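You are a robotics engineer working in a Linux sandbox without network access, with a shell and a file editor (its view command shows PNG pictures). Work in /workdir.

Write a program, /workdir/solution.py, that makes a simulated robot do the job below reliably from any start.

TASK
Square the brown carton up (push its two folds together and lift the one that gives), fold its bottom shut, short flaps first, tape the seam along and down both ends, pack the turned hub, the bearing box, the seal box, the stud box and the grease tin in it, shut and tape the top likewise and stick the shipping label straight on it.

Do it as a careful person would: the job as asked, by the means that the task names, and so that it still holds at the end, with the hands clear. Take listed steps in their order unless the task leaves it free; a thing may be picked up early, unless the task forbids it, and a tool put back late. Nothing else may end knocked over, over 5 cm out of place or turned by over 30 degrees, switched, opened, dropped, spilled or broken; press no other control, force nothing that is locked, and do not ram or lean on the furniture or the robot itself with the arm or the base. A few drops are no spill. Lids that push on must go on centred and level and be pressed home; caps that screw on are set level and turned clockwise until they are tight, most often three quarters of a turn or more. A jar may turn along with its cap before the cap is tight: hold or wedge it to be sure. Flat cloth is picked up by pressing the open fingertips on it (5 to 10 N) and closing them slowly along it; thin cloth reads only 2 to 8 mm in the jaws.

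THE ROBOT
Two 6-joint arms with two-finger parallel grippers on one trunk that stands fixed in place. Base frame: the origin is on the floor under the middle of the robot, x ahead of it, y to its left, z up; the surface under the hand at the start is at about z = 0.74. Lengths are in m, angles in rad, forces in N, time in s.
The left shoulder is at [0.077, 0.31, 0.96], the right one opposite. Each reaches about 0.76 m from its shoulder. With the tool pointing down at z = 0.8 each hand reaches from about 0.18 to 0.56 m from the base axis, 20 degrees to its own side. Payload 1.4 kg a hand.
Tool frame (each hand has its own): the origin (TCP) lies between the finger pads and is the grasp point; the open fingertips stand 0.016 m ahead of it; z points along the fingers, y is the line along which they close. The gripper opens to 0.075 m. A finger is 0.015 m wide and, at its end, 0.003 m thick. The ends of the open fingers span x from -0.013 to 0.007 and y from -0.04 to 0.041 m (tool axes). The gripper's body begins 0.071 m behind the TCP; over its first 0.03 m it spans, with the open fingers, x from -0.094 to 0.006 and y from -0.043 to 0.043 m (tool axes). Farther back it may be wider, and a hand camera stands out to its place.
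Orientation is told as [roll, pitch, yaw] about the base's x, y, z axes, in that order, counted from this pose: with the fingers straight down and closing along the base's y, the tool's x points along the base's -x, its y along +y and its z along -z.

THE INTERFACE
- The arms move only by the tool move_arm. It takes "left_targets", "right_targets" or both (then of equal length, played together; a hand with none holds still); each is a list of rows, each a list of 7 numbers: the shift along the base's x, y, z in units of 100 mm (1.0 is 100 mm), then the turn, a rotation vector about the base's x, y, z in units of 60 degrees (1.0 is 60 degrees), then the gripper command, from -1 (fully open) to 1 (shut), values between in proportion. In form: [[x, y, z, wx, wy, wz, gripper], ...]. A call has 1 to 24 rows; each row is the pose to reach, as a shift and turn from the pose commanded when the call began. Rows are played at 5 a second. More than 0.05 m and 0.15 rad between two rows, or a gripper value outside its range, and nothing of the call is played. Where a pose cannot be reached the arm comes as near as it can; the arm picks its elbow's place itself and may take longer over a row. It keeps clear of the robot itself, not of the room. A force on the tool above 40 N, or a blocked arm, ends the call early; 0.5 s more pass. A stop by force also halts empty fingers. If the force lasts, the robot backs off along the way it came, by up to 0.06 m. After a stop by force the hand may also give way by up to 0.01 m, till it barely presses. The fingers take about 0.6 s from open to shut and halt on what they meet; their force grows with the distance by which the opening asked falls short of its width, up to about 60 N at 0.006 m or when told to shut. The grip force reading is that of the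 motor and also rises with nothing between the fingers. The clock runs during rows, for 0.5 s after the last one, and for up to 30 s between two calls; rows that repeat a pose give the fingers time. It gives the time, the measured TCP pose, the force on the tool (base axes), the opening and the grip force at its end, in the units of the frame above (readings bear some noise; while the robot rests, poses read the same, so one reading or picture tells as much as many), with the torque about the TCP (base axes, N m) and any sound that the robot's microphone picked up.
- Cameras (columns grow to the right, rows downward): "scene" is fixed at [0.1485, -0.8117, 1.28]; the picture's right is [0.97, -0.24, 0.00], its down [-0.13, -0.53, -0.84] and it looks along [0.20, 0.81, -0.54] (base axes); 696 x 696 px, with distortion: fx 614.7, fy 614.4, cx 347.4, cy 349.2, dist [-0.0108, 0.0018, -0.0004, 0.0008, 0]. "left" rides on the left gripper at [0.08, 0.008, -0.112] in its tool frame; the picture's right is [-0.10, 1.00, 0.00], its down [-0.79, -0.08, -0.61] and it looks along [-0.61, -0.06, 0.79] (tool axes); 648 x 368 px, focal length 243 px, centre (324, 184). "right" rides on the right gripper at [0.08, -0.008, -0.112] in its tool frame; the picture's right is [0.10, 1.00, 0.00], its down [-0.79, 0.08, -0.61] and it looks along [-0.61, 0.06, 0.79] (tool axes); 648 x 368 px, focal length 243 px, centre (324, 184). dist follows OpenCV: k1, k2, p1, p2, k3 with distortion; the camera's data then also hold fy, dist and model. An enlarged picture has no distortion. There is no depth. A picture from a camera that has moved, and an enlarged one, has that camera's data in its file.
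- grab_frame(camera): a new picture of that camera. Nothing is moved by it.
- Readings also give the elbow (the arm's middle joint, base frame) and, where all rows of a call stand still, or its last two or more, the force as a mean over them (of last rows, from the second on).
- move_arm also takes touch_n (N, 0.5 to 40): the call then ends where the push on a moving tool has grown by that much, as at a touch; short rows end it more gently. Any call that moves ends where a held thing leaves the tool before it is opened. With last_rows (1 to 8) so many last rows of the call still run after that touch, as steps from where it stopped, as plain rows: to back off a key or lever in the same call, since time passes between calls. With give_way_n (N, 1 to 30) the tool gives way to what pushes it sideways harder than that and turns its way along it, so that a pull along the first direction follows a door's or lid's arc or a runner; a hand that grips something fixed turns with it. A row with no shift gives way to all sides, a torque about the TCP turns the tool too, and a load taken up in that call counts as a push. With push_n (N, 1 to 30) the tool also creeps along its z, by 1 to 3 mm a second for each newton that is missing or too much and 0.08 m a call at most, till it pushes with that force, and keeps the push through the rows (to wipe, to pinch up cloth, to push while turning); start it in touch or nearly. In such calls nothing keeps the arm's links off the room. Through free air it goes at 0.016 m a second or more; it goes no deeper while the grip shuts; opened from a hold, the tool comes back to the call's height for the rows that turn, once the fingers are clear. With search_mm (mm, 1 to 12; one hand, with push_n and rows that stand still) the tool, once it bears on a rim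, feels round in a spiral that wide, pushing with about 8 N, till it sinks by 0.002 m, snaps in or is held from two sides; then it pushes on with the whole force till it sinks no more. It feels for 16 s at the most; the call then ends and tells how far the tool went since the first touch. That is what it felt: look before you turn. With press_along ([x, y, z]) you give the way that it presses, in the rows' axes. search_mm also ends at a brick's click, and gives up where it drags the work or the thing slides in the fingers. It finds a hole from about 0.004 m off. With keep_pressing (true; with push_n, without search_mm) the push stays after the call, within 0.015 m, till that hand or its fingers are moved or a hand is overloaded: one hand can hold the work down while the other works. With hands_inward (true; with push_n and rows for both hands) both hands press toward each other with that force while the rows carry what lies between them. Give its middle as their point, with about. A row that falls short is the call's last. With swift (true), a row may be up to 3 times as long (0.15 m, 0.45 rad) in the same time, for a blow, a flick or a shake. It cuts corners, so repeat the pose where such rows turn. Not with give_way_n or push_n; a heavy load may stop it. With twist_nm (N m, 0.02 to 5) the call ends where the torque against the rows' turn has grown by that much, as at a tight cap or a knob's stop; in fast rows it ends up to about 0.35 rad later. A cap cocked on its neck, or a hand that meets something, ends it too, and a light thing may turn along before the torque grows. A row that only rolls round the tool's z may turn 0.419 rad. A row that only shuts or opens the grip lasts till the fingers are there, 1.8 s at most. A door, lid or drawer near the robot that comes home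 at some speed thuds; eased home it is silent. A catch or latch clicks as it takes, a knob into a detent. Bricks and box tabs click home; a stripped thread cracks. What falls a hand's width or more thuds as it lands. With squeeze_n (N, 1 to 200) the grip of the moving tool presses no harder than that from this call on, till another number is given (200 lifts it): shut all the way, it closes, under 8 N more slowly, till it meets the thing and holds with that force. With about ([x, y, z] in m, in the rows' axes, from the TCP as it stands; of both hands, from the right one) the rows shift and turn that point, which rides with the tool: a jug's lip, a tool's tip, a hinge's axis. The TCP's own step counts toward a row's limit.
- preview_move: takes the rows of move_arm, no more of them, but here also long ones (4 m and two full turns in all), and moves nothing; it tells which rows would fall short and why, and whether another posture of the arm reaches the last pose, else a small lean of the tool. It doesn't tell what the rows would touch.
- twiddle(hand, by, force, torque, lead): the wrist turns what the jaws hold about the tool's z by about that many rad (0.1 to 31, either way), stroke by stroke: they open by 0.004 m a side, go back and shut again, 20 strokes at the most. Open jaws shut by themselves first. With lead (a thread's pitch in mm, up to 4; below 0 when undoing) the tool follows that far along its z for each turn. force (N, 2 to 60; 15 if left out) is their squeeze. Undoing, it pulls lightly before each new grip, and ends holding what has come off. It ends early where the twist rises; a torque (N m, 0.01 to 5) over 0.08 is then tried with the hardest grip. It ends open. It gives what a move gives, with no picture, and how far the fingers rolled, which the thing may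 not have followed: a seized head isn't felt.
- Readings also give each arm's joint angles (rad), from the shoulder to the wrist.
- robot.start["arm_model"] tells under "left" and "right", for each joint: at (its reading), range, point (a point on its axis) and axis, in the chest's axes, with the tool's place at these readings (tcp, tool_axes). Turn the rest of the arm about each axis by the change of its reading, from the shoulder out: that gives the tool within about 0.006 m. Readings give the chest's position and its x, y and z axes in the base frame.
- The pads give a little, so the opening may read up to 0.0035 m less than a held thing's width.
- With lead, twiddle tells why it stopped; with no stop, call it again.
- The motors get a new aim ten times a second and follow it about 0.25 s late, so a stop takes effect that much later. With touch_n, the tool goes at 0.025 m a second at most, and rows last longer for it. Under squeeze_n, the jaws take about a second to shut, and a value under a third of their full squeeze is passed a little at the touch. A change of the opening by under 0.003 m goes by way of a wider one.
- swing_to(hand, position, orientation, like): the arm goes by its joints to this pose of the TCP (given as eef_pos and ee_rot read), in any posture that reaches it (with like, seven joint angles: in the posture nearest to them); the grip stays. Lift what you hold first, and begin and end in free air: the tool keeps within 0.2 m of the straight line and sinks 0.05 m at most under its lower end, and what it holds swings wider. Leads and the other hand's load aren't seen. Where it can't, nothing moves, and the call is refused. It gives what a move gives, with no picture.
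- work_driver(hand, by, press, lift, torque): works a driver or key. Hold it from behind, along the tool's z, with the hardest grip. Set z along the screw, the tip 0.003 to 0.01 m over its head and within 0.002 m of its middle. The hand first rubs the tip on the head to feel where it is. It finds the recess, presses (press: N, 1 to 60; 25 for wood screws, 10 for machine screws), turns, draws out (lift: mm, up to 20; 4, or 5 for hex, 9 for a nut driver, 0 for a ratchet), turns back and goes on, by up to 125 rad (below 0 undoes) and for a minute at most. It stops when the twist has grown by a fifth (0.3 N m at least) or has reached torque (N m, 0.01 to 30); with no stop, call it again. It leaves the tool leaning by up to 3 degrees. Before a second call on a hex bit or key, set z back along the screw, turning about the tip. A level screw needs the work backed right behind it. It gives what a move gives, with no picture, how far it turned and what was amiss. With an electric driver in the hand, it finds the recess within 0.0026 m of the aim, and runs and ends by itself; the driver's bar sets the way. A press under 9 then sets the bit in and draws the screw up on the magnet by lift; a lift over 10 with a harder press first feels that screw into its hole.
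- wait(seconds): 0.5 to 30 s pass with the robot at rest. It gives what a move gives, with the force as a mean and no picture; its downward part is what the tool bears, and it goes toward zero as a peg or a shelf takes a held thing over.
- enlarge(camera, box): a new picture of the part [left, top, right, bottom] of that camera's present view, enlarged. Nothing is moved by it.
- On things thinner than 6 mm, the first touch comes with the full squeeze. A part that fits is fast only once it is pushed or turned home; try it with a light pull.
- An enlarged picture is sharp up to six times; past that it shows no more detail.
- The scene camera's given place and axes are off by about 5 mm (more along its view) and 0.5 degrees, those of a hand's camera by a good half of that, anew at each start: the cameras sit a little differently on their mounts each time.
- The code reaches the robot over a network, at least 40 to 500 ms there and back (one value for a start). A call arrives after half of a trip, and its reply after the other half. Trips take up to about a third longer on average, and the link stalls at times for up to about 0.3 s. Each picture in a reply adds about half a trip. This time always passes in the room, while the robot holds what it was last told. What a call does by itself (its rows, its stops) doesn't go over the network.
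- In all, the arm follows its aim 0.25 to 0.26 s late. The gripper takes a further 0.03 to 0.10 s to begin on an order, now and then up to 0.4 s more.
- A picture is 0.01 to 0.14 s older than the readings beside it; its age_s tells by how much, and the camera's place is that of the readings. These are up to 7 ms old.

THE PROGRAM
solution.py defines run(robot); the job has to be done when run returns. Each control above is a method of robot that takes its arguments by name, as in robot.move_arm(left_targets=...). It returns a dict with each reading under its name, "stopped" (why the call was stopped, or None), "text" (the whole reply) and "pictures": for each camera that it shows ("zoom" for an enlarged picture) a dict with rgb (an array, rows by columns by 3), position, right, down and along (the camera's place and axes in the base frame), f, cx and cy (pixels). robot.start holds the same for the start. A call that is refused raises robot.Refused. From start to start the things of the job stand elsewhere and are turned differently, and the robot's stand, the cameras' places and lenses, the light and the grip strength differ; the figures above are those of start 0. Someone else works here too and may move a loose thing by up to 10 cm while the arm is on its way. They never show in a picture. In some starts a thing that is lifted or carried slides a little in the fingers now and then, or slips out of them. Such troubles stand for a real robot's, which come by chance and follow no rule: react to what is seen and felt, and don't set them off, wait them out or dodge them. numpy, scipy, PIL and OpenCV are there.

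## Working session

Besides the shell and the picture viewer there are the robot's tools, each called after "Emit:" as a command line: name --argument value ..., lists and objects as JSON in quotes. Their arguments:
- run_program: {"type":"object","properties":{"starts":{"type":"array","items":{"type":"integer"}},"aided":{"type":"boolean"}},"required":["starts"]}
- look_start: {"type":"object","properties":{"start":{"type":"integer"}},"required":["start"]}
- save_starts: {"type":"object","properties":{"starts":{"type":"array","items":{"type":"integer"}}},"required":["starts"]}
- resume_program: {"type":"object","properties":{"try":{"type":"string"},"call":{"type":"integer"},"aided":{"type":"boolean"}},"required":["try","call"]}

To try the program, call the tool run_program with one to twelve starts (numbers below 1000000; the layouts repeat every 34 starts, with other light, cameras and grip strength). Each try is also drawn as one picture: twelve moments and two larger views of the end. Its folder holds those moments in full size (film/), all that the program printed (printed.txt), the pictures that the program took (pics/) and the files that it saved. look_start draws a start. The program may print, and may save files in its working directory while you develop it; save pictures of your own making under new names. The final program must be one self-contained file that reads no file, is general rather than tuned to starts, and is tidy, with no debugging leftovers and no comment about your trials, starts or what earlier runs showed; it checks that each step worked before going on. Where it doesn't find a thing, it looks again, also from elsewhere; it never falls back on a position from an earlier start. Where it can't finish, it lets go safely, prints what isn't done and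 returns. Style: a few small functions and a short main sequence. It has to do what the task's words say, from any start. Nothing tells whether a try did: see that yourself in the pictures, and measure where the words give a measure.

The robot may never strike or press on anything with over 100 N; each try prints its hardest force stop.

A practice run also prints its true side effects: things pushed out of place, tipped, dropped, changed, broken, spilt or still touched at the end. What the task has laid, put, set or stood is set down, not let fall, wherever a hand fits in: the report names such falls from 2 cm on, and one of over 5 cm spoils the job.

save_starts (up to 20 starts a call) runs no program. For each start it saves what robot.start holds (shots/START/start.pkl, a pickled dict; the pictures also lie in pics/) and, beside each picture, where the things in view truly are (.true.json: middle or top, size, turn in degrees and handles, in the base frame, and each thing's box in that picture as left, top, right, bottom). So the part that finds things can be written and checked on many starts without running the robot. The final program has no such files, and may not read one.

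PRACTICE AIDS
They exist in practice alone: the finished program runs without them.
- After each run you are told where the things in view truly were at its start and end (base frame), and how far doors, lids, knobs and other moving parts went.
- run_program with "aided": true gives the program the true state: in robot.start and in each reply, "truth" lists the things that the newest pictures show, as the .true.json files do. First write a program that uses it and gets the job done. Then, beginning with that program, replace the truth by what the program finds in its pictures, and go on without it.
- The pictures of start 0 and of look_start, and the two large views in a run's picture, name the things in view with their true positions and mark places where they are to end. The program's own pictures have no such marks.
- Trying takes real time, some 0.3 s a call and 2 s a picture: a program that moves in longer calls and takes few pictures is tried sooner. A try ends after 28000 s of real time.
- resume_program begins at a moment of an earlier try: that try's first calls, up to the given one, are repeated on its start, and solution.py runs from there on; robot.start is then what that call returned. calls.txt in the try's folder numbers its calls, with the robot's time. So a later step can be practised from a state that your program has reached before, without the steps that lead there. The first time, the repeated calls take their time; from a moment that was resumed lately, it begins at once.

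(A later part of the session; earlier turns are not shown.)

Emit:
run_program --starts '[308,309,310,312,315,325,326,327,328,329,330,334]' --aided true

```text
start 308: the program ran to its end; ended at 1635 s after 1075 calls; force stops 0; side effects: none; picture: runs/074_start308/film.png
truly, at the start (base frame, m): turned hub middle [0.625, 0.142, 0.755], turned -119.0 degrees; brown carton inside top [0.452, -0.224, 0.818], turned -77.0 degrees; bearing box middle [0.466, -0.032, 0.75], turned 54.0 degrees; seal box middle [0.521, 0.149, 0.751], turned -75.0 degrees; stud box middle [0.546, 0.028, 0.754], turned 88.0 degrees; grease tin middle [0.431, 0.195, 0.753], turned 161.0 degrees; shipping label middle [0.627, 0.012, 0.815], turned -91.0 degrees; brown carton left bottom flap middle [0.406, -0.204, 0.748], turned to 0.0 degrees (shut 90.0, open 0.0); brown carton front bottom flap middle [0.409, -0.234, 0.742], turned to 0.0 degrees (shut 90.0, open 0.0); brown carton left wall middle [0.484, -0.186, 0.748], turned to 2.0 degrees (shut 90.0, open 0.0); brown carton back bottom flap middle [0.443, -0.38, 0.751], turned to 0.0 degrees (shut 90.0, open 0.0); brown carton left top flap middle [0.562, -0.168, 0.748], turned to 0.0 degrees (shut 90.0, open 0.0); brown carton front top flap middle [0.573, -0.196, 0.742], turned to 0.0 degrees (shut 90.0, open 0.0); brown carton right bottom flap middle [0.454, -0.409, 0.744], turned to -0.0 degrees (shut 90.0, open 0.0); brown carton back wall middle [0.525, -0.361, 0.751], turned to 178.0 degrees (shut 90.0, open 0.0); brown carton right wall middle [0.531, -0.391, 0.744], turned to 2.0 degrees (shut 90.0, open 0.0)
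truly, at the end (base frame, m): brown carton middle [0.558, -0.108, 0.787], turned -49.0 degrees; shipping label middle [0.528, -0.132, 0.835], turned -138.0 degrees; brown carton back top flap middle [0.474, -0.187, 0.833], turned to 89.8 degrees (shut 90.0, open 0.0); brown carton back wall middle [0.445, -0.212, 0.787], turned to 91.5 degrees (shut 90.0, open 0.0); brown carton right top flap middle [0.546, -0.212, 0.829], turned to 90.0 degrees (shut 90.0, open 0.0); brown carton left top flap middle [0.457, -0.108, 0.829], turned to 90.0 degrees (shut 90.0, open 0.0); brown carton front top flap middle [0.529, -0.133, 0.833], turned to 90.3 degrees (shut 90.0, open 0.0); brown carton right wall middle [0.572, -0.241, 0.787], turned to 88.5 degrees (shut 90.0, open 0.0); brown carton back bottom flap middle [0.474, -0.187, 0.742], turned to 90.0 degrees (shut 90.0, open 0.0); brown carton left wall middle [0.431, -0.08, 0.787], turned to 88.5 degrees (shut 90.0, open 0.0); red tape gun middle [0.587, -0.566, 0.769], turned 31.0 degrees
truly, parts that move: brown carton left bottom flap turns from 90 (shut) to 0 (open) degrees: 0 at the start, 0 to 151.4 on the way, 89.7 at the end; brown carton front bottom flap turns from 90 (shut) to 0 (open) degrees: 0 at the start, -0.1 to 90.3 on the way, 90 at the end; brown carton left wall turns from 90 (shut) to 0 (open) degrees: 2 at the start, 2 to 108.4 on the way, 88.5 at the end; brown carton back bottom flap turns from 90 (shut) to 0 (open) degrees: 0 at the start, 0 to 90.3 on the way, 90 at the end; brown carton left top flap turns from 90 (shut) to 0 (open) degrees: 0 at the start, -96.4 to 141.2 on the way, 90 at the end; brown carton front top flap turns from 90 (shut) to 0 (open) degrees: 0 at the start, -0.2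 to 90.3 on the way, 90.3 at the end; brown carton right bottom flap turns from 90 (shut) to 0 (open) degrees: -0 at the start, -0 to 148.4 on the way, 89.7 at the end; brown carton back wall turns from 90 (shut) to 0 (open) degrees: 178 at the start, 45 to 178 on the way, 91.5 at the end

start 309: the program ran to its end; ended at 1727 s after 1143 calls; force stops 0; side effects: none; picture: runs/074_start309/film.png
truly, at the start (base frame, m): brown carton middle [0.506, -0.262, 0.742], turned -104.0 degrees; turned hub middle [0.505, 0.071, 0.755], turned -165.0 degrees; brown carton inside top [0.467, -0.252, 0.818], turned -104.0 degrees; bearing box middle [0.443, 0.238, 0.75], turned 143.0 degrees; seal box middle [0.614, 0.171, 0.751], turned -49.0 degrees; stud box middle [0.546, -0.056, 0.754], turned 19.0 degrees; grease tin middle [0.408, -0.012, 0.753], turned -64.0 degrees; shipping label middle [0.658, 0.012, 0.815], turned -79.0 degrees; brown carton front bottom flap middle [0.424, -0.242, 0.742], turned to 0.0 degrees (shut 90.0, open 0.0); brown carton left bottom flap middle [0.435, -0.214, 0.748], turned to 0.0 degrees (shut 90.0, open 0.0); brown carton back bottom flap middle [0.389, -0.388, 0.751], turned to 0.0 degrees (shut 90.0, open 0.0); brown carton right bottom flap middle [0.386, -0.418, 0.744], turned to -0.0 degrees (shut 90.0, open 0.0); brown carton left wall middle [0.513, -0.232, 0.748], turned to 2.0 degrees (shut 90.0, open 0.0); brown carton back wall middle [0.471, -0.407, 0.751], turned to 178.0 degrees (shut 90.0, open 0.0); brown carton right wall middle [0.464, -0.437, 0.744], turned to 2.0 degrees (shut 90.0, open 0.0); brown carton left top flap middle [0.59, -0.251, 0.748], turned to 0.0 degrees (shut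 90.0, open 0.0)
truly, at the end (base frame, m): brown carton middle [0.528, -0.126, 0.787], turned -44.0 degrees; shipping label middle [0.503, -0.156, 0.835], turned -133.0 degrees; brown carton back top flap middle [0.45, -0.212, 0.833], turned to 89.8 degrees (shut 90.0, open 0.0); brown carton back wall middle [0.423, -0.239, 0.787], turned to 91.4 degrees (shut 90.0, open 0.0); brown carton right top flap middle [0.524, -0.231, 0.829], turned to 90.0 degrees (shut 90.0, open 0.0); brown carton left top flap middle [0.427, -0.134, 0.829], turned to 90.0 degrees (shut 90.0, open 0.0); brown carton front top flap middle [0.501, -0.154, 0.833], turned to 90.3 degrees (shut 90.0, open 0.0); brown carton right wall middle [0.552, -0.257, 0.787], turned to 88.6 degrees (shut 90.0, open 0.0); brown carton left wall middle [0.399, -0.108, 0.787], turned to 88.6 degrees (shut 90.0, open 0.0)
truly, parts that move: brown carton front bottom flap turns from 90 (shut) to 0 (open) degrees: 0 at the start, -0.1 to 90.3 on the way, 90 at the end; brown carton left bottom flap turns from 90 (shut) to 0 (open) degrees: 0 at the start, 0 to 152 on the way, 89.7 at the end; brown carton back bottom flap turns from 90 (shut) to 0 (open) degrees: 0 at the start, 0 to 90.4 on the way, 90 at the end; brown carton right bottom flap turns from 90 (shut) to 0 (open) degrees: -0 at the start, -0 to 147.6 on the way, 89.7 at the end; brown carton left wall turns from 90 (shut) to 0 (open) degrees: 2 at the start, 2 to 135 on the way, 88.6 at the end; brown carton back wall turns from 90 (shut) to 0 (open) degrees: 178 at the start, 45 to 178 on the way, 91.4 at the end; brown carton right wall turns from 90 (shut) to 0 (open) degrees: 2 at the start, 2 to 135 on the way, 88.6 at the end; brown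 carton left top flap turns from 90 (shut) to 0 (open) degrees: 0 at the start, -73.2 to 141.2 on the way, 90 at the end

start 310: the program ran to its end; ended at 1675 s after 952 calls; force stops 0; side effects: none; picture: runs/074_start310/film.png
truly, at the start (base frame, m): brown carton middle [0.474, -0.267, 0.742], turned -86.0 degrees; turned hub middle [0.462, 0.017, 0.755], turned -90.0 degrees; brown carton inside top [0.434, -0.27, 0.818], turned -86.0 degrees; bearing box middle [0.426, -0.063, 0.75], turned 42.0 degrees; seal box middle [0.343, 0.053, 0.751], turned -98.0 degrees; stud box middle [0.619, -0.265, 0.754], turned -87.0 degrees; grease tin middle [0.55, 0.071, 0.753], turned -83.0 degrees; shipping label middle [0.541, -0.052, 0.815], turned -90.0 degrees; brown carton left bottom flap middle [0.392, -0.243, 0.748], turned to 0.0 degrees (shut 90.0, open 0.0); brown carton front bottom flap middle [0.39, -0.274, 0.742], turned to 0.0 degrees (shut 90.0, open 0.0); brown carton left wall middle [0.472, -0.237, 0.748], turned to 2.0 degrees (shut 90.0, open 0.0); brown carton back bottom flap middle [0.401, -0.423, 0.751], turned to 0.0 degrees (shut 90.0, open 0.0); brown carton left top flap middle [0.551, -0.231, 0.748], turned to 0.0 degrees (shut 90.0, open 0.0); brown carton right bottom flap middle [0.408, -0.453, 0.744], turned to -0.0 degrees (shut 90.0, open 0.0); brown carton back wall middle [0.485, -0.417, 0.751], turned to 178.0 degrees (shut 90.0, open 0.0); brown carton front top flap middle [0.557, -0.261, 0.742], turned to 0.0 degrees (shut 90.0, open 0.0)
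truly, at the end (base frame, m): brown carton middle [0.486, -0.157, 0.787], turned -52.0 degrees; shipping label middle [0.457, -0.179, 0.835], turned -141.0 degrees; brown carton back top flap middle [0.397, -0.231, 0.833], turned to 89.9 degrees (shut 90.0, open 0.0); brown carton right top flap middle [0.468, -0.26, 0.829], turned to 90.0 degrees (shut 90.0, open 0.0); brown carton back wall middle [0.367, -0.255, 0.787], turned to 91.3 degrees (shut 90.0, open 0.0); brown carton front top flap middle [0.456, -0.181, 0.833], turned to 90.3 degrees (shut 90.0, open 0.0); brown carton left top flap middle [0.384, -0.152, 0.829], turned to 90.0 degrees (shut 90.0, open 0.0); brown carton right wall middle [0.492, -0.29, 0.787], turned to 88.7 degrees (shut 90.0, open 0.0); brown carton back bottom flap middle [0.397, -0.231, 0.742], turned to 90.0 degrees (shut 90.0, open 0.0); brown carton left wall middle [0.36, -0.122, 0.787], turned to 88.7 degrees (shut 90.0, open 0.0); red tape gun middle [0.468, -0.669, 0.769], turned 11.0 degrees
truly, parts that move: brown carton left bottom flap turns from 90 (shut) to 0 (open) degrees: 0 at the start, -0.2 to 146.9 on the way, 89.7 at the end; brown carton front bottom flap turns from 90 (shut) to 0 (open) degrees: 0 at the start, -0.1 to 90.3 on the way, 90 at the end; brown carton left wall turns from 90 (shut) to 0 (open) degrees: 2 at the start, 2 to 115.1 on the way, 88.7 at the end; brown carton back bottom flap turns from 90 (shut) to 0 (open) degrees: 0 at the start, 0 to 90.3 on the way, 90 at the end; brown carton left top flap turns from 90 (shut) to 0 (open) degrees: 0 at the start, -76 to 141.3 on the way, 90 at the end; brown carton right bottom flap turns from 90 (shut) to 0 (open) degrees: -0 at the start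, -0 to 150.1 on the way, 89.7 at the end; brown carton back wall turns from 90 (shut) to 0 (open) degrees: 178 at the start, 45.6 to 178 on the way, 91.3 at the end; brown carton front top flap turns from 90 (shut) to 0 (open) degrees: 0 at the start, 0 to 90.3 on the way, 90.3 at the end

start 312: the program ran to its end; ended at 2220 s after 1514 calls; force stops 1, the hardest at 40 N; side effects: none; picture: runs/074_start312/film.png
truly, at the start (base frame, m): brown carton middle [0.432, -0.272, 0.742], turned -62.0 degrees; turned hub middle [0.476, 0.066, 0.755], turned 42.0 degrees; brown carton inside top [0.397, -0.29, 0.818], turned -62.0 degrees; bearing box middle [0.589, -0.161, 0.75], turned 88.0 degrees; seal box middle [0.392, 0.124, 0.751], turned 0.0 degrees; stud box middle [0.387, -0.035, 0.754], turned -110.0 degrees; grease tin middle [0.481, 0.17, 0.753], turned 175.0 degrees; shipping label middle [0.606, -0.025, 0.815], turned -68.0 degrees; brown carton left bottom flap middle [0.347, -0.282, 0.748], turned to 0.0 degrees (shut 90.0, open 0.0); brown carton front bottom flap middle [0.357, -0.311, 0.742], turned to 0.0 degrees (shut 90.0, open 0.0); brown carton left wall middle [0.418, -0.245, 0.748], turned to 2.0 degrees (shut 90.0, open 0.0); brown carton left top flap middle [0.489, -0.208, 0.748], turned to 0.0 degrees (shut 90.0, open 0.0); brown carton back bottom flap middle [0.427, -0.444, 0.751], turned to 0.0 degrees (shut 90.0, open 0.0); brown carton front top flap middle [0.506, -0.233, 0.742], turned to 0.0 degrees (shut 90.0, open 0.0); brown carton back wall middle [0.501, -0.405, 0.751], turned to 178.0 degrees (shut 90.0, open 0.0); brown carton right bottom flap middle [0.444, -0.469, 0.744], turned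 to -0.0 degrees (shut 90.0, open 0.0)
truly, at the end (base frame, m): brown carton middle [0.518, -0.17, 0.787], turned -56.0 degrees; shipping label middle [0.606, -0.025, 0.815], turned -68.0 degrees; brown carton back top flap middle [0.424, -0.237, 0.833], turned to 90.3 degrees (shut 90.0, open 0.0); brown carton right top flap middle [0.492, -0.272, 0.829], turned to 90.0 degrees (shut 90.0, open 0.0); brown carton back wall middle [0.392, -0.259, 0.787], turned to 91.6 degrees (shut 90.0, open 0.0); brown carton front top flap middle [0.486, -0.191, 0.833], turned to 90.3 degrees (shut 90.0, open 0.0); brown carton left top flap middle [0.417, -0.157, 0.829], turned to 90.0 degrees (shut 90.0, open 0.0); brown carton right wall middle [0.514, -0.303, 0.787], turned to 88.4 degrees (shut 90.0, open 0.0); brown carton back bottom flap middle [0.424, -0.237, 0.742], turned to 90.0 degrees (shut 90.0, open 0.0); brown carton left wall middle [0.395, -0.126, 0.787], turned to 88.4 degrees (shut 90.0, open 0.0); red tape gun middle [0.421, -0.695, 0.769], turned 20.0 degrees
truly, parts that move: brown carton left bottom flap turns from 90 (shut) to 0 (open) degrees: 0 at the start, 0 to 151.1 on the way, 89.7 at the end; brown carton front bottom flap turns from 90 (shut) to 0 (open) degrees: 0 at the start, -0.1 to 90.3 on the way, 90 at the end; brown carton left wall turns from 90 (shut) to 0 (open) degrees: 2 at the start, 2 to 111 on the way, 88.4 at the end; brown carton left top flap turns from 90 (shut) to 0 (open) degrees: 0 at the start, -92.7 to 141.3 on the way, 90 at the end; brown carton back bottom flap turns from 90 (shut) to 0 (open) degrees: 0 at the start, 0 to 90.3 on the way, 90 at the end; brown carton front top flap turns from 90 (shut) to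 0 (open) degrees: 0 at the start, 0 to 90.3 on the way, 90.3 at the end; brown carton back wall turns from 90 (shut) to 0 (open) degrees: 178 at the start, 45 to 178 on the way, 91.6 at the end; brown carton right bottom flap turns from 90 (shut) to 0 (open) degrees: -0 at the start, -0 to 147.1 on the way, 89.7 at the end
FAIL tape2 Stuck('could not tape the seam')

start 315: the program ran to its end; ended at 1635 s after 1100 calls; force stops 1, the hardest at 40 N; side effects: none; picture: runs/074_start315/film.png
truly, at the start (base frame, m): brown carton middle [0.413, -0.179, 0.742], turned -86.0 degrees; turned hub middle [0.443, 0.078, 0.755], turned -127.0 degrees; brown carton inside top [0.373, -0.182, 0.818], turned -86.0 degrees; bearing box middle [0.345, 0.004, 0.75], turned 15.0 degrees; seal box middle [0.355, 0.255, 0.751], turned 151.0 degrees; stud box middle [0.474, 0.183, 0.754], turned -148.0 degrees; grease tin middle [0.337, 0.118, 0.753], turned 44.0 degrees; shipping label middle [0.555, 0.022, 0.815], turned -96.0 degrees; brown carton left bottom flap middle [0.331, -0.154, 0.748], turned to 0.0 degrees (shut 90.0, open 0.0); brown carton front bottom flap middle [0.329, -0.184, 0.742], turned to 0.0 degrees (shut 90.0, open 0.0); brown carton left wall middle [0.411, -0.149, 0.748], turned to 2.0 degrees (shut 90.0, open 0.0); brown carton back bottom flap middle [0.339, -0.334, 0.751], turned to 0.0 degrees (shut 90.0, open 0.0); brown carton left top flap middle [0.491, -0.144, 0.748], turned to 0.0 degrees (shut 90.0, open 0.0); brown carton back wall middle [0.422, -0.329, 0.751], turned to 178.0 degrees (shut 90.0, open 0.0); brown carton right bottom flap middle [0.344, -0.364, 0.744], turned to -0.0 degrees (shut 90.0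, open 0.0); brown carton front top flap middle [0.496, -0.174, 0.742], turned to 0.0 degrees (shut 90.0, open 0.0)
truly, at the end (base frame, m): brown carton middle [0.504, -0.16, 0.787], turned -56.0 degrees; shipping label middle [0.47, -0.183, 0.835], turned -146.0 degrees; brown carton back top flap middle [0.411, -0.228, 0.833], turned to 90.0 degrees (shut 90.0, open 0.0); brown carton right top flap middle [0.48, -0.262, 0.829], turned to 90.0 degrees (shut 90.0, open 0.0); brown carton back wall middle [0.38, -0.25, 0.787], turned to 91.5 degrees (shut 90.0, open 0.0); brown carton front top flap middle [0.473, -0.181, 0.833], turned to 90.3 degrees (shut 90.0, open 0.0); brown carton right wall middle [0.502, -0.293, 0.787], turned to 88.5 degrees (shut 90.0, open 0.0); brown carton left top flap middle [0.404, -0.147, 0.829], turned to 90.0 degrees (shut 90.0, open 0.0); brown carton left wall middle [0.382, -0.116, 0.787], turned to 88.5 degrees (shut 90.0, open 0.0); carton leaflet middle [0.682, -0.28, 0.873], turned -89.0 degrees; red tape gun middle [0.417, -0.655, 0.769], turned 24.0 degrees
truly, parts that move: brown carton left bottom flap turns from 90 (shut) to 0 (open) degrees: 0 at the start, -5.4 to 154 on the way, 89.7 at the end; brown carton front bottom flap turns from 90 (shut) to 0 (open) degrees: 0 at the start, -2.7 to 90.4 on the way, 90 at the end; brown carton left wall turns from 90 (shut) to 0 (open) degrees: 2 at the start, 2 to 108.1 on the way, 88.5 at the end; brown carton back bottom flap turns from 90 (shut) to 0 (open) degrees: 0 at the start, -28.8 to 90.4 on the way, 90 at the end; brown carton left top flap turns from 90 (shut) to 0 (open) degrees: 0 at the start, -79.9 to 141.3 on the way, 90 at the end; brown carton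 back wall turns from 90 (shut) to 0 (open) degrees: 178 at the start, 47.4 to 178 on the way, 91.5 at the end; brown carton right bottom flap turns from 90 (shut) to 0 (open) degrees: -0 at the start, -0 to 149.7 on the way, 89.7 at the end; brown carton front top flap turns from 90 (shut) to 0 (open) degrees: 0 at the start, -1.5 to 90.3 on the way, 90.3 at the end

start 325: the program ran to its end; ended at 1561 s after 962 calls; force stops 0; side effects: none; picture: runs/074_start325/film.png
truly, at the start (base frame, m): turned hub middle [0.557, -0.091, 0.755], turned -29.0 degrees; brown carton inside top [0.36, -0.175, 0.818], turned -90.0 degrees; bearing box middle [0.255, 0.256, 0.75], turned 76.0 degrees; seal box middle [0.27, 0.089, 0.751], turned 177.0 degrees; stud box middle [0.431, 0.074, 0.754], turned 144.0 degrees; grease tin middle [0.488, 0.173, 0.753], turned 130.0 degrees; shipping label middle [0.518, 0.06, 0.815], turned -90.0 degrees; brown carton front bottom flap middle [0.316, -0.175, 0.742], turned to 0.0 degrees (shut 90.0, open 0.0); brown carton left bottom flap middle [0.32, -0.145, 0.748], turned to 0.0 degrees (shut 90.0, open 0.0); brown carton back bottom flap middle [0.316, -0.325, 0.751], turned to 0.0 degrees (shut 90.0, open 0.0); brown carton left wall middle [0.4, -0.145, 0.748], turned to 2.0 degrees (shut 90.0, open 0.0); brown carton back wall middle [0.4, -0.325, 0.751], turned to 178.0 degrees (shut 90.0, open 0.0); brown carton right bottom flap middle [0.32, -0.355, 0.744], turned to -0.0 degrees (shut 90.0, open 0.0); brown carton right wall middle [0.4, -0.355, 0.744], turned to 2.0 degrees (shut 90.0, open 0.0); brown carton left top flap middle [0.48, -0.145, 0.748], turned to 0.0 degrees (shut 90.0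, open 0.0); brown carton front top flap middle [0.484, -0.175, 0.742], turned to 0.0 degrees (shut 90.0, open 0.0)
truly, at the end (base frame, m): brown carton middle [0.465, -0.134, 0.787], turned -44.0 degrees; shipping label middle [0.44, -0.161, 0.836], turned -133.0 degrees; brown carton back top flap middle [0.388, -0.219, 0.833], turned to 89.6 degrees (shut 90.0, open 0.0); brown carton right top flap middle [0.462, -0.238, 0.829], turned to 90.0 degrees (shut 90.0, open 0.0); brown carton back wall middle [0.361, -0.247, 0.787], turned to 91.5 degrees (shut 90.0, open 0.0); brown carton front top flap middle [0.439, -0.161, 0.833], turned to 90.3 degrees (shut 90.0, open 0.0); brown carton right wall middle [0.49, -0.264, 0.787], turned to 88.5 degrees (shut 90.0, open 0.0); brown carton left top flap middle [0.364, -0.142, 0.829], turned to 90.0 degrees (shut 90.0, open 0.0); brown carton back bottom flap middle [0.388, -0.219, 0.742], turned to 90.0 degrees (shut 90.0, open 0.0); brown carton left wall middle [0.336, -0.116, 0.787], turned to 88.5 degrees (shut 90.0, open 0.0); red tape gun middle [0.434, -0.571, 0.769], turned 10.0 degrees; label feeder middle [0.551, 0.06, 0.777], turned -90.0 degrees; carton leaflet middle [0.739, -0.25, 0.873], turned -90.0 degrees
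truly, parts that move: brown carton front bottom flap turns from 90 (shut) to 0 (open) degrees: 0 at the start, -0.1 to 90.3 on the way, 90 at the end; brown carton left bottom flap turns from 90 (shut) to 0 (open) degrees: 0 at the start, 0 to 151 on the way, 89.7 at the end; brown carton back bottom flap turns from 90 (shut) to 0 (open) degrees: 0 at the start, -1.2 to 90.3 on the way, 90 at the end; brown carton left wall turns from 90 (shut) to 0 (open) degrees: 2 at the start, 2 to 105.7 on the way, 88.5 at the end; brown carton back wall turns from 90 (shut) to 0 (open) degrees: 178 at the start, 45 to 178 on the way, 91.5 at the end; brown carton right bottom flap turns from 90 (shut) to 0 (open) degrees: -0 at the start, -0 to 148 on the way, 89.7 at the end; brown carton right wall turns from 90 (shut) to 0 (open) degrees: 2 at the start, 2 to 135 on the way, 88.5 at the end; brown carton left top flap turns from 90 (shut) to 0 (open) degrees: 0 at the start, -81.8 to 141.3 on the way, 90 at the end

start 326: the program ran to its end; ended at 1515 s after 1061 calls; force stops 0; side effects: none; picture: runs/074_start326/film.png
truly, at the start (base frame, m): brown carton middle [0.499, -0.267, 0.742], turned -80.0 degrees; turned hub middle [0.631, 0.13, 0.755], turned -32.0 degrees; brown carton inside top [0.46, -0.274, 0.818], turned -80.0 degrees; bearing box middle [0.393, -0.032, 0.75], turned -70.0 degrees; seal box middle [0.451, 0.218, 0.751], turned -168.0 degrees; stud box middle [0.49, -0.05, 0.754], turned -127.0 degrees; grease tin middle [0.489, 0.056, 0.753], turned -107.0 degrees; shipping label middle [0.599, -0.015, 0.815], turned -97.0 degrees; brown carton left bottom flap middle [0.415, -0.251, 0.748], turned to 0.0 degrees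 (shut 90.0, open 0.0); brown carton front bottom flap middle [0.416, -0.282, 0.742], turned to 0.0 degrees (shut 90.0, open 0.0); brown carton left wall middle [0.493, -0.237, 0.748], turned to 2.0 degrees (shut 90.0, open 0.0); brown carton back bottom flap middle [0.442, -0.429, 0.751], turned to 0.0 degrees (shut 90.0, open 0.0); brown carton right bottom flap middle [0.451, -0.458, 0.744], turned to -0.0 degrees (shut 90.0, open 0.0); brown carton left top flap middle [0.572, -0.223, 0.748], turned to 0.0 degrees (shut 90.0, open 0.0); brown carton back wall middle [0.525, -0.415, 0.751], turned to 178.0 degrees (shut 90.0, open 0.0); brown carton front top flap middle [0.581, -0.252, 0.742], turned to 0.0 degrees (shut 90.0, open 0.0)
truly, at the end (base frame, m): brown carton middle [0.517, -0.081, 0.787], turned -44.0 degrees; shipping label middle [0.487, -0.107, 0.836], turned -133.0 degrees; brown carton back top flap middle [0.438, -0.166, 0.833], turned to 89.9 degrees (shut 90.0, open 0.0); brown carton back wall middle [0.412, -0.194, 0.787], turned to 91.0 degrees (shut 90.0, open 0.0); brown carton right top flap middle [0.514, -0.186, 0.829], turned to 90.0 degrees (shut 90.0, open 0.0); brown carton left top flap middle [0.415, -0.09, 0.829], turned to 90.0 degrees (shut 90.0, open 0.0); brown carton right wall middle [0.541, -0.212, 0.787], turned to 89.0 degrees (shut 90.0, open 0.0); brown carton front top flap middle [0.49, -0.109, 0.833], turned to 90.3 degrees (shut 90.0, open 0.0); brown carton back bottom flap middle [0.438, -0.166, 0.742], turned to 90.0 degrees (shut 90.0, open 0.0); brown carton left wall middle [0.387, -0.064, 0.787], turned to 89.0 degrees (shut 90.0, open 0.0)
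truly, parts that move: brown carton left bottom flap turns from 90 (shut) to 0 (open) degrees: 0 at the start, 0 to 151.2 on the way, 89.7 at the end; brown carton front bottom flap turns from 90 (shut) to 0 (open) degrees: 0 at the start, -0.1 to 90.4 on the way, 90 at the end; brown carton left wall turns from 90 (shut) to 0 (open) degrees: 2 at the start, 2 to 121.8 on the way, 89 at the end; brown carton back bottom flap turns from 90 (shut) to 0 (open) degrees: 0 at the start, 0 to 90.4 on the way, 90 at the end; brown carton right bottom flap turns from 90 (shut) to 0 (open) degrees: -0 at the start, -0 to 147.1 on the way, 89.7 at the end; brown carton left top flap turns from 90 (shut) to 0 (open) degrees: 0 at the start, -83.7 to 141.3 on the way, 90 at the end; brown carton back wall turns from 90 (shut) to 0 (open) degrees: 178 at the start, 45 to 178 on the way, 91 at the end; brown carton front top flap turns from 90 (shut) to 0 (open) degrees: 0 at the start, 0 to 90.3 on the way, 90.3 at the end

start 327: the program ran to its end; ended at 496 s after 283 calls; force stops 0; side effects: none; picture: runs/074_start327/film.png
truly, at the start (base frame, m): brown carton middle [0.407, -0.202, 0.742], turned -76.0 degrees; turned hub middle [0.374, -0.011, 0.755], turned -5.0 degrees; brown carton inside top [0.369, -0.211, 0.818], turned -76.0 degrees; bearing box middle [0.269, -0.052, 0.75], turned 72.0 degrees; seal box middle [0.356, 0.095, 0.751], turned 14.0 degrees; stud box middle [0.496, 0.227, 0.754], turned 43.0 degrees; grease tin middle [0.358, 0.172, 0.753], turned -173.0 degrees; shipping label middle [0.471, 0.008, 0.815], turned -88.0 degrees; brown carton left bottom flap middle [0.323, -0.192, 0.748], turned to 0.0 degrees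 (shut 90.0, open 0.0); brown carton front bottom flap middle [0.326, -0.222, 0.742], turned to 0.0 degrees (shut 90.0, open 0.0); brown carton left wall middle [0.4, -0.173, 0.748], turned to 2.0 degrees (shut 90.0, open 0.0); label feeder middle [0.503, 0.009, 0.777], turned -88.0 degrees; brown carton left top flap middle [0.478, -0.154, 0.748], turned to 0.0 degrees (shut 90.0, open 0.0); brown carton back bottom flap middle [0.361, -0.368, 0.751], turned to 0.0 degrees (shut 90.0, open 0.0); brown carton front top flap middle [0.489, -0.182, 0.742], turned to 0.0 degrees (shut 90.0, open 0.0); brown carton back wall middle [0.443, -0.348, 0.751], turned to 178.0 degrees (shut 90.0, open 0.0)
truly, at the end (base frame, m): brown carton middle [0.443, -0.29, 0.742], turned -123.0 degrees; turned hub middle [0.3, 0.254, 0.755], turned 144.0 degrees; brown carton inside top [0.41, -0.268, 0.819], turned -123.0 degrees; bearing box middle [0.399, 0.253, 0.75], turned 180.0 degrees; seal box middle [0.356, 0.095, 0.751], turned 14.0 degrees; stud box middle [0.496, 0.227, 0.754], turned 43.0 degrees; grease tin middle [0.358, 0.172, 0.753], turned -173.0 degrees; shipping label middle [0.471, 0.008, 0.815], turned -88.0 degrees; brown carton back wall middle [0.363, -0.415, 0.768], turned to 171.3 degrees (shut 90.0, open 0.0); brown carton back bottom flap middle [0.292, -0.369, 0.768], turned to 0.0 degrees (shut 90.0, open 0.0); brown carton right wall middle [0.346, -0.441, 0.753], turned to 8.7 degrees (shut 90.0, open 0.0); brown carton right bottom flap middle [0.279, -0.398, 0.753], turned to -0.0 degrees (shut 90.0, open 0.0); brown carton back top flap middle [0.433, -0.46, 0.768], turned to 0.0 degrees (shut 90.0, open 0.0); brown carton right top flap middle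 [0.413, -0.484, 0.753], turned to -0.0 degrees (shut 90.0, open 0.0); brown carton left wall middle [0.46, -0.264, 0.757], turned to 8.7 degrees (shut 90.0, open 0.0); brown carton left bottom flap middle [0.392, -0.22, 0.757], turned to 0.0 degrees (shut 90.0, open 0.0)
truly, parts that move: brown carton left bottom flap turns from 90 (shut) to 0 (open) degrees: 0 at the start, 0 to 0.4 on the way, 0 at the end; brown carton front bottom flap turns from 90 (shut) to 0 (open) degrees: 0 at the start, -0.1 to 0 on the way, -0.1 at the end; brown carton left wall turns from 90 (shut) to 0 (open) degrees: 2 at the start, 2 to 33.6 on the way, 8.7 at the end; brown carton left top flap turns from 90 (shut) to 0 (open) degrees: 0 at the start, 0 to 0 on the way, 0 at the end; brown carton back bottom flap turns from 90 (shut) to 0 (open) degrees: 0 at the start, 0 to 0 on the way, 0 at the end; brown carton front top flap turns from 90 (shut) to 0 (open) degrees: 0 at the start, 0 to 0 on the way, 0 at the end; brown carton back wall turns from 90 (shut) to 0 (open) degrees: 178 at the start, 146.4 to 178 on the way, 171.3 at the end; brown carton right bottom flap turns from 90 (shut) to 0 (open) degrees: -0 at the start, -0 to -0 on the way, -0 at the end
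FAIL square Stuck('could not square the carton up')

start 328: the program ran to its end; ended at 924 s after 644 calls; force stops 0; side effects: none; picture: runs/074_start328/film.png
truly, at the start (base frame, m): brown carton middle [0.48, -0.3, 0.742], turned -101.0 degrees; turned hub middle [0.488, 0.021, 0.755], turned 80.0 degrees; brown carton inside top [0.441, -0.292, 0.818], turned -101.0 degrees; bearing box middle [0.382, -0.009, 0.75], turned 71.0 degrees; seal box middle [0.405, 0.1, 0.751], turned -3.0 degrees; stud box middle [0.429, -0.116, 0.754], turned -43.0 degrees; grease tin middle [0.621, 0.025, 0.753], turned 108.0 degrees; shipping label middle [0.612, -0.092, 0.815], turned -88.0 degrees; brown carton front bottom flap middle [0.398, -0.284, 0.742], turned to 0.0 degrees (shut 90.0, open 0.0); brown carton left bottom flap middle [0.407, -0.255, 0.748], turned to 0.0 degrees (shut 90.0, open 0.0); brown carton back bottom flap middle [0.369, -0.431, 0.751], turned to 0.0 degrees (shut 90.0, open 0.0); brown carton right bottom flap middle [0.367, -0.461, 0.744], turned to -0.0 degrees (shut 90.0, open 0.0); brown carton left wall middle [0.486, -0.27, 0.748], turned to 2.0 degrees (shut 90.0, open 0.0); brown carton back wall middle [0.451, -0.447, 0.751], turned to 178.0 degrees (shut 90.0, open 0.0); brown carton right wall middle [0.445, -0.477, 0.744], turned to 2.0 degrees (shut 90.0, open 0.0); brown carton left top flap middle [0.564, -0.286, 0.748], turned to 0.0 degrees (shut 90.0, open 0.0)
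truly, at the end (base frame, m): brown carton middle [0.517, -0.185, 0.787], turned -76.0 degrees; bearing box middle [0.466, -0.28, 0.757], turned -165.0 degrees; seal box middle [0.466, 0.144, 0.751], turned 0.0 degrees; stud box middle [0.466, 0.204, 0.761], turned -11.0 degrees; grease tin middle [0.621, 0.025, 0.753], turned 108.0 degrees; shipping label middle [0.612, -0.092, 0.815], turned -88.0 degrees; brown carton back top flap middle [0.369, -0.225, 0.871], turned to 0.2 degrees (shut 90.0, open 0.0); brown carton right top flap middle [0.476, -0.335, 0.855], turned to -46.4 degrees (shut 90.0, open 0.0); brown carton right wall middle [0.469, -0.308, 0.787], turned to 88.8 degrees (shut 90.0, open 0.0); brown carton back wall middle [0.369, -0.225, 0.787], turned to 91.2 degrees (shut 90.0, open 0.0); brown carton front top flap middle [0.517, -0.185, 0.871], turned to 1.1 degrees (shut 90.0, open 0.0); brown carton right bottom flap middle [0.459, -0.271, 0.745], turned to 89.8 degrees (shut 90.0, open 0.0); brown carton back bottom flap middle [0.406, -0.215, 0.742], turned to 90.0 degrees (shut 90.0, open 0.0); brown carton left top flap middle [0.411, -0.077, 0.858], turned to -40.8 degrees (shut 90.0, open 0.0); brown carton front bottom flap middle [0.48, -0.194, 0.742], turned to 90.1 degrees (shut 90.0, open 0.0); brown carton left wall middle [0.417, -0.101, 0.787], turned to 88.8 degrees (shut 90.0, open 0.0)
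truly, parts that move: brown carton front bottom flap turns from 90 (shut) to 0 (open) degrees: 0 at the start, -1.6 to 90.3 on the way, 90.1 at the end; brown carton left bottom flap turns from 90 (shut) to 0 (open) degrees: 0 at the start, -0.3 to 146.5 on the way, 89.8 at the end; brown carton back bottom flap turns from 90 (shut) to 0 (open) degrees: 0 at the start, 0 to 90.3 on the way, 90 at the end; brown carton right bottom flap turns from 90 (shut) to 0 (open) degrees: -0 at the start, -0 to 148.1 on the way, 89.8 at the end; brown carton left wall turns from 90 (shut) to 0 (open) degrees: 2 at the start, 2 to 107.1 on the way, 88.8 at the end; brown carton back wall turns from 90 (shut) to 0 (open) degrees: 178 at the start, 45 to 178 on the way, 91.2 at the end; brown carton right wall turns from 90 (shut) to 0 (open) degrees: 2 at the start, 2 to 135 on the way, 88.8 at the end; brown carton left top flap turns from 90 (shut) to 0 (open) degrees: 0 at the start, -80.3 to 5.4 on the way, -40.8 at the end
FAIL pack Stuck('the seal box is out of reach')

start 329: the program ran to its end; ended at 1519 s after 894 calls; force stops 0; side effects: none; picture: runs/074_start329/film.png
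truly, at the start (base frame, m): brown carton middle [0.474, -0.109, 0.742], turned -97.0 degrees; turned hub middle [0.505, 0.188, 0.755], turned 17.0 degrees; brown carton inside top [0.435, -0.104, 0.818], turned -97.0 degrees; bearing box middle [0.313, 0.044, 0.75], turned -51.0 degrees; seal box middle [0.394, 0.201, 0.751], turned -96.0 degrees; stud box middle [0.455, 0.097, 0.754], turned 57.0 degrees; grease tin middle [0.474, 0.32, 0.753], turned -84.0 degrees; shipping label middle [0.584, 0.057, 0.815], turned -91.0 degrees; brown carton front bottom flap middle [0.391, -0.098, 0.742], turned to 0.0 degrees (shut 90.0, open 0.0); brown carton left bottom flap middle [0.399, -0.069, 0.748], turned to 0.0 degrees (shut 90.0, open 0.0); brown carton back bottom flap middle [0.372, -0.247, 0.751], turned to 0.0 degrees (shut 90.0, open 0.0); brown carton left wall middle [0.478, -0.079, 0.748], turned to 2.0 degrees (shut 90.0, open 0.0); brown carton right bottom flap middle [0.372, -0.277, 0.744], turned to -0.0 degrees (shut 90.0, open 0.0); brown carton back wall middle [0.455, -0.258, 0.751], turned to 178.0 degrees (shut 90.0, open 0.0); brown carton left top flap middle [0.557, -0.089, 0.748], turned to 0.0 degrees (shut 90.0, open 0.0); brown carton front top flap middle [0.557, -0.119, 0.742], turned to 0.0 degrees (shut 90.0, open 0.0)
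truly, at the end (base frame, m): brown carton middle [0.473, -0.16, 0.787], turned -50.0 degrees; stud box middle [0.435, -0.19, 0.761], turned 133.0 degrees; shipping label middle [0.441, -0.185, 0.835], turned -139.0 degrees; brown carton back top flap middle [0.387, -0.237, 0.833], turned to 89.9 degrees (shut 90.0, open 0.0); brown carton right top flap middle [0.459, -0.264, 0.829], turned to 90.0 degrees (shut 90.0, open 0.0); brown carton back wall middle [0.358, -0.262, 0.787], turned to 91.5 degrees (shut 90.0, open 0.0); brown carton front top flap middle [0.444, -0.185, 0.833], turned to 90.3 degrees (shut 90.0, open 0.0); brown carton right wall middle [0.484, -0.293, 0.787], turned to 88.5 degrees (shut 90.0, open 0.0); brown carton left top flap middle [0.372, -0.158, 0.829], turned to 90.0 degrees (shut 90.0, open 0.0); brown carton back bottom flap middle [0.387, -0.237, 0.742], turned to 90.0 degrees (shut 90.0, open 0.0); brown carton left wall middle [0.347, -0.129, 0.787], turned to 88.5 degrees (shut 90.0, open 0.0); red tape gun middle [0.502, -0.517, 0.769], turned 23.0 degrees; brown carton front bottom flap middle [0.444, -0.185, 0.742], turned to 90.0 degrees (shut 90.0, open 0.0); brown carton left bottom flap middle [0.372, -0.158, 0.745], turned to 89.7 degrees (shut 90.0, open 0.0)
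truly, parts that move: brown carton front bottom flap turns from 90 (shut) to 0 (open) degrees: 0 at the start, -0.1 to 90.4 on the way, 90 at the end; brown carton left bottom flap turns from 90 (shut) to 0 (open) degrees: 0 at the start, 0 to 153 on the way, 89.7 at the end; brown carton back bottom flap turns from 90 (shut) to 0 (open) degrees: 0 at the start, -1.2 to 90.4 on the way, 90 at the end; brown carton left wall turns from 90 (shut) to 0 (open) degrees: 2 at the start, 2 to 103.8 on the way, 88.5 at the end; brown carton right bottom flap turns from 90 (shut) to 0 (open) degrees: -0 at the start, -0 to 149.5 on the way, 89.7 at the end; brown carton back wall turns from 90 (shut) to 0 (open) degrees: 178 at the start, 45 to 178 on the way, 91.5 at the end; brown carton left top flap turns from 90 (shut) to 0 (open) degrees: 0 at the start, -73 to 141.2 on the way, 90 at the end; brown carton front top flap turns from 90 (shut) to 0 (open) degrees: 0 at the start, 0 to 90.3 on the way, 90.3 at the end

start 330: the program ran to its end; ended at 1657 s after 1109 calls; force stops 0; side effects: none; picture: runs/074_start330/film.png
truly, at the start (base frame, m): brown carton middle [0.454, -0.247, 0.742], turned -83.0 degrees; turned hub middle [0.556, 0.134, 0.755], turned 178.0 degrees; brown carton inside top [0.415, -0.252, 0.818], turned -83.0 degrees; bearing box middle [0.408, -0.052, 0.75], turned 77.0 degrees; seal box middle [0.382, 0.078, 0.751], turned -90.0 degrees; stud box middle [0.5, 0.004, 0.754], turned 82.0 degrees; grease tin middle [0.465, 0.123, 0.753], turned -36.0 degrees; shipping label middle [0.588, -0.038, 0.815], turned -87.0 degrees; brown carton left bottom flap middle [0.371, -0.227, 0.748], turned to 0.0 degrees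 (shut 90.0, open 0.0); brown carton front bottom flap middle [0.371, -0.257, 0.742], turned to 0.0 degrees (shut 90.0, open 0.0); brown carton left wall middle [0.45, -0.217, 0.748], turned to 2.0 degrees (shut 90.0, open 0.0); brown carton back bottom flap middle [0.39, -0.406, 0.751], turned to 0.0 degrees (shut 90.0, open 0.0); brown carton right bottom flap middle [0.397, -0.436, 0.744], turned to -0.0 degrees (shut 90.0, open 0.0); brown carton back wall middle [0.473, -0.396, 0.751], turned to 178.0 degrees (shut 90.0, open 0.0); brown carton left top flap middle [0.53, -0.207, 0.748], turned to 0.0 degrees (shut 90.0, open 0.0); brown carton front top flap middle [0.537, -0.237, 0.742], turned to 0.0 degrees (shut 90.0, open 0.0)
truly, at the end (base frame, m): brown carton middle [0.519, -0.134, 0.787], turned -43.0 degrees; shipping label middle [0.488, -0.161, 0.835], turned -133.0 degrees; brown carton back top flap middle [0.443, -0.22, 0.833], turned to 89.9 degrees (shut 90.0, open 0.0); brown carton back wall middle [0.416, -0.248, 0.787], turned to 91.5 degrees (shut 90.0, open 0.0); brown carton right top flap middle [0.517, -0.239, 0.829], turned to 90.0 degrees (shut 90.0, open 0.0); brown carton left top flap middle [0.419, -0.143, 0.829], turned to 90.0 degrees (shut 90.0, open 0.0); brown carton front top flap middle [0.493, -0.162, 0.833], turned to 90.3 degrees (shut 90.0, open 0.0); brown carton right wall middle [0.545, -0.265, 0.787], turned to 88.5 degrees (shut 90.0, open 0.0); brown carton back bottom flap middle [0.443, -0.22, 0.742], turned to 90.0 degrees (shut 90.0, open 0.0); brown carton left wall middle [0.39, -0.118, 0.787], turned to 88.5 degrees (shut 90.0, open 0.0)
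truly, parts that move: brown carton left bottom flap turns from 90 (shut) to 0 (open) degrees: 0 at the start, 0 to 151.6 on the way, 89.7 at the end; brown carton front bottom flap turns from 90 (shut) to 0 (open) degrees: 0 at the start, -0.1 to 90.3 on the way, 90 at the end; brown carton left wall turns from 90 (shut) to 0 (open) degrees: 2 at the start, 2 to 102.1 on the way, 88.5 at the end; brown carton back bottom flap turns from 90 (shut) to 0 (open) degrees: 0 at the start, 0 to 90.3 on the way, 90 at the end; brown carton right bottom flap turns from 90 (shut) to 0 (open) degrees: -0 at the start, -0 to 146.7 on the way, 89.7 at the end; brown carton back wall turns from 90 (shut) to 0 (open) degrees: 178 at the start, 45 to 178 on the way, 91.5 at the end; brown carton left top flap turns from 90 (shut) to 0 (open) degrees: 0 at the start, -84.7 to 141.3 on the way, 90 at the end; brown carton front top flap turns from 90 (shut) to 0 (open) degrees: 0 at the start, 0 to 90.3 on the way, 90.3 at the end

start 334: the program ran to its end; ended at 1607 s after 1037 calls; force stops 0; side effects: none; picture: runs/074_start334/film.png
truly, at the start (base frame, m): brown carton middle [0.5, -0.175, 0.742], turned -90.0 degrees; turned hub middle [0.536, 0.127, 0.755], turned 151.0 degrees; brown carton inside top [0.46, -0.175, 0.818], turned -90.0 degrees; bearing box middle [0.668, -0.048, 0.75], turned 24.0 degrees; seal box middle [0.427, 0.252, 0.751], turned -83.0 degrees; stud box middle [0.533, 0.028, 0.754], turned -86.0 degrees; grease tin middle [0.391, 0.077, 0.753], turned 5.0 degrees; shipping label middle [0.618, 0.06, 0.815], turned -90.0 degrees; brown carton left bottom flap middle [0.42, -0.145, 0.748], turned to 0.0 degrees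 (shut 90.0, open 0.0); brown carton front bottom flap middle [0.416, -0.175, 0.742], turned to 0.0 degrees (shut 90.0, open 0.0); brown carton back bottom flap middle [0.416, -0.325, 0.751], turned to 0.0 degrees (shut 90.0, open 0.0); brown carton left wall middle [0.5, -0.145, 0.748], turned to 2.0 degrees (shut 90.0, open 0.0); brown carton right bottom flap middle [0.42, -0.355, 0.744], turned to -0.0 degrees (shut 90.0, open 0.0); brown carton back wall middle [0.5, -0.325, 0.751], turned to 178.0 degrees (shut 90.0, open 0.0); brown carton right wall middle [0.5, -0.355, 0.744], turned to 2.0 degrees (shut 90.0, open 0.0); brown carton left top flap middle [0.58, -0.145, 0.748], turned to 0.0 degrees (shut 90.0, open 0.0)
truly, at the end (base frame, m): brown carton middle [0.532, -0.128, 0.787], turned -47.0 degrees; shipping label middle [0.501, -0.154, 0.835], turned -137.0 degrees; brown carton back top flap middle [0.45, -0.209, 0.833], turned to 90.0 degrees (shut 90.0, open 0.0); brown carton back wall middle [0.422, -0.235, 0.787], turned to 91.6 degrees (shut 90.0, open 0.0); brown carton right top flap middle [0.523, -0.232, 0.829], turned to 90.0 degrees (shut 90.0, open 0.0); brown carton left top flap middle [0.43, -0.131, 0.829], turned to 90.0 degrees (shut 90.0, open 0.0); brown carton front top flap middle [0.504, -0.154, 0.833], turned to 90.3 degrees (shut 90.0, open 0.0); brown carton right wall middle [0.55, -0.26, 0.787], turned to 88.4 degrees (shut 90.0, open 0.0); brown carton back bottom flap middle [0.45, -0.209, 0.742], turned to 90.0 degrees (shut 90.0, open 0.0); brown carton left wall middle [0.404, -0.104, 0.787], turned to 88.4 degrees (shut 90.0, open 0.0); red tape gun middle [0.532, -0.569, 0.769], turned 9.0 degrees
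truly, parts that move: brown carton left bottom flap turns from 90 (shut) to 0 (open) degrees: 0 at the start, 0 to 151.8 on the way, 89.7 at the end; brown carton front bottom flap turns from 90 (shut) to 0 (open) degrees: 0 at the start, -0.1 to 90.3 on the way, 90 at the end; brown carton back bottom flap turns from 90 (shut) to 0 (open) degrees: 0 at the start, 0 to 90.3 on the way, 90 at the end; brown carton left wall turns from 90 (shut) to 0 (open) degrees: 2 at the start, 2 to 112.2 on the way, 88.4 at the end; brown carton right bottom flap turns from 90 (shut) to 0 (open) degrees: -0 at the start, -0 to 147.8 on the way, 89.7 at the end; brown carton back wall turns from 90 (shut) to 0 (open) degrees: 178 at the start, 45 to 178 on the way, 91.6 at the end; brown carton right wall turns from 90 (shut) to 0 (open) degrees: 2 at the start, 2 to 135 on the way, 88.4 at the end; brown carton left top flap turns from 90 (shut) to 0 (open) degrees: 0 at the start, -71.6 to 141.2 on the way, 90 at the end
```

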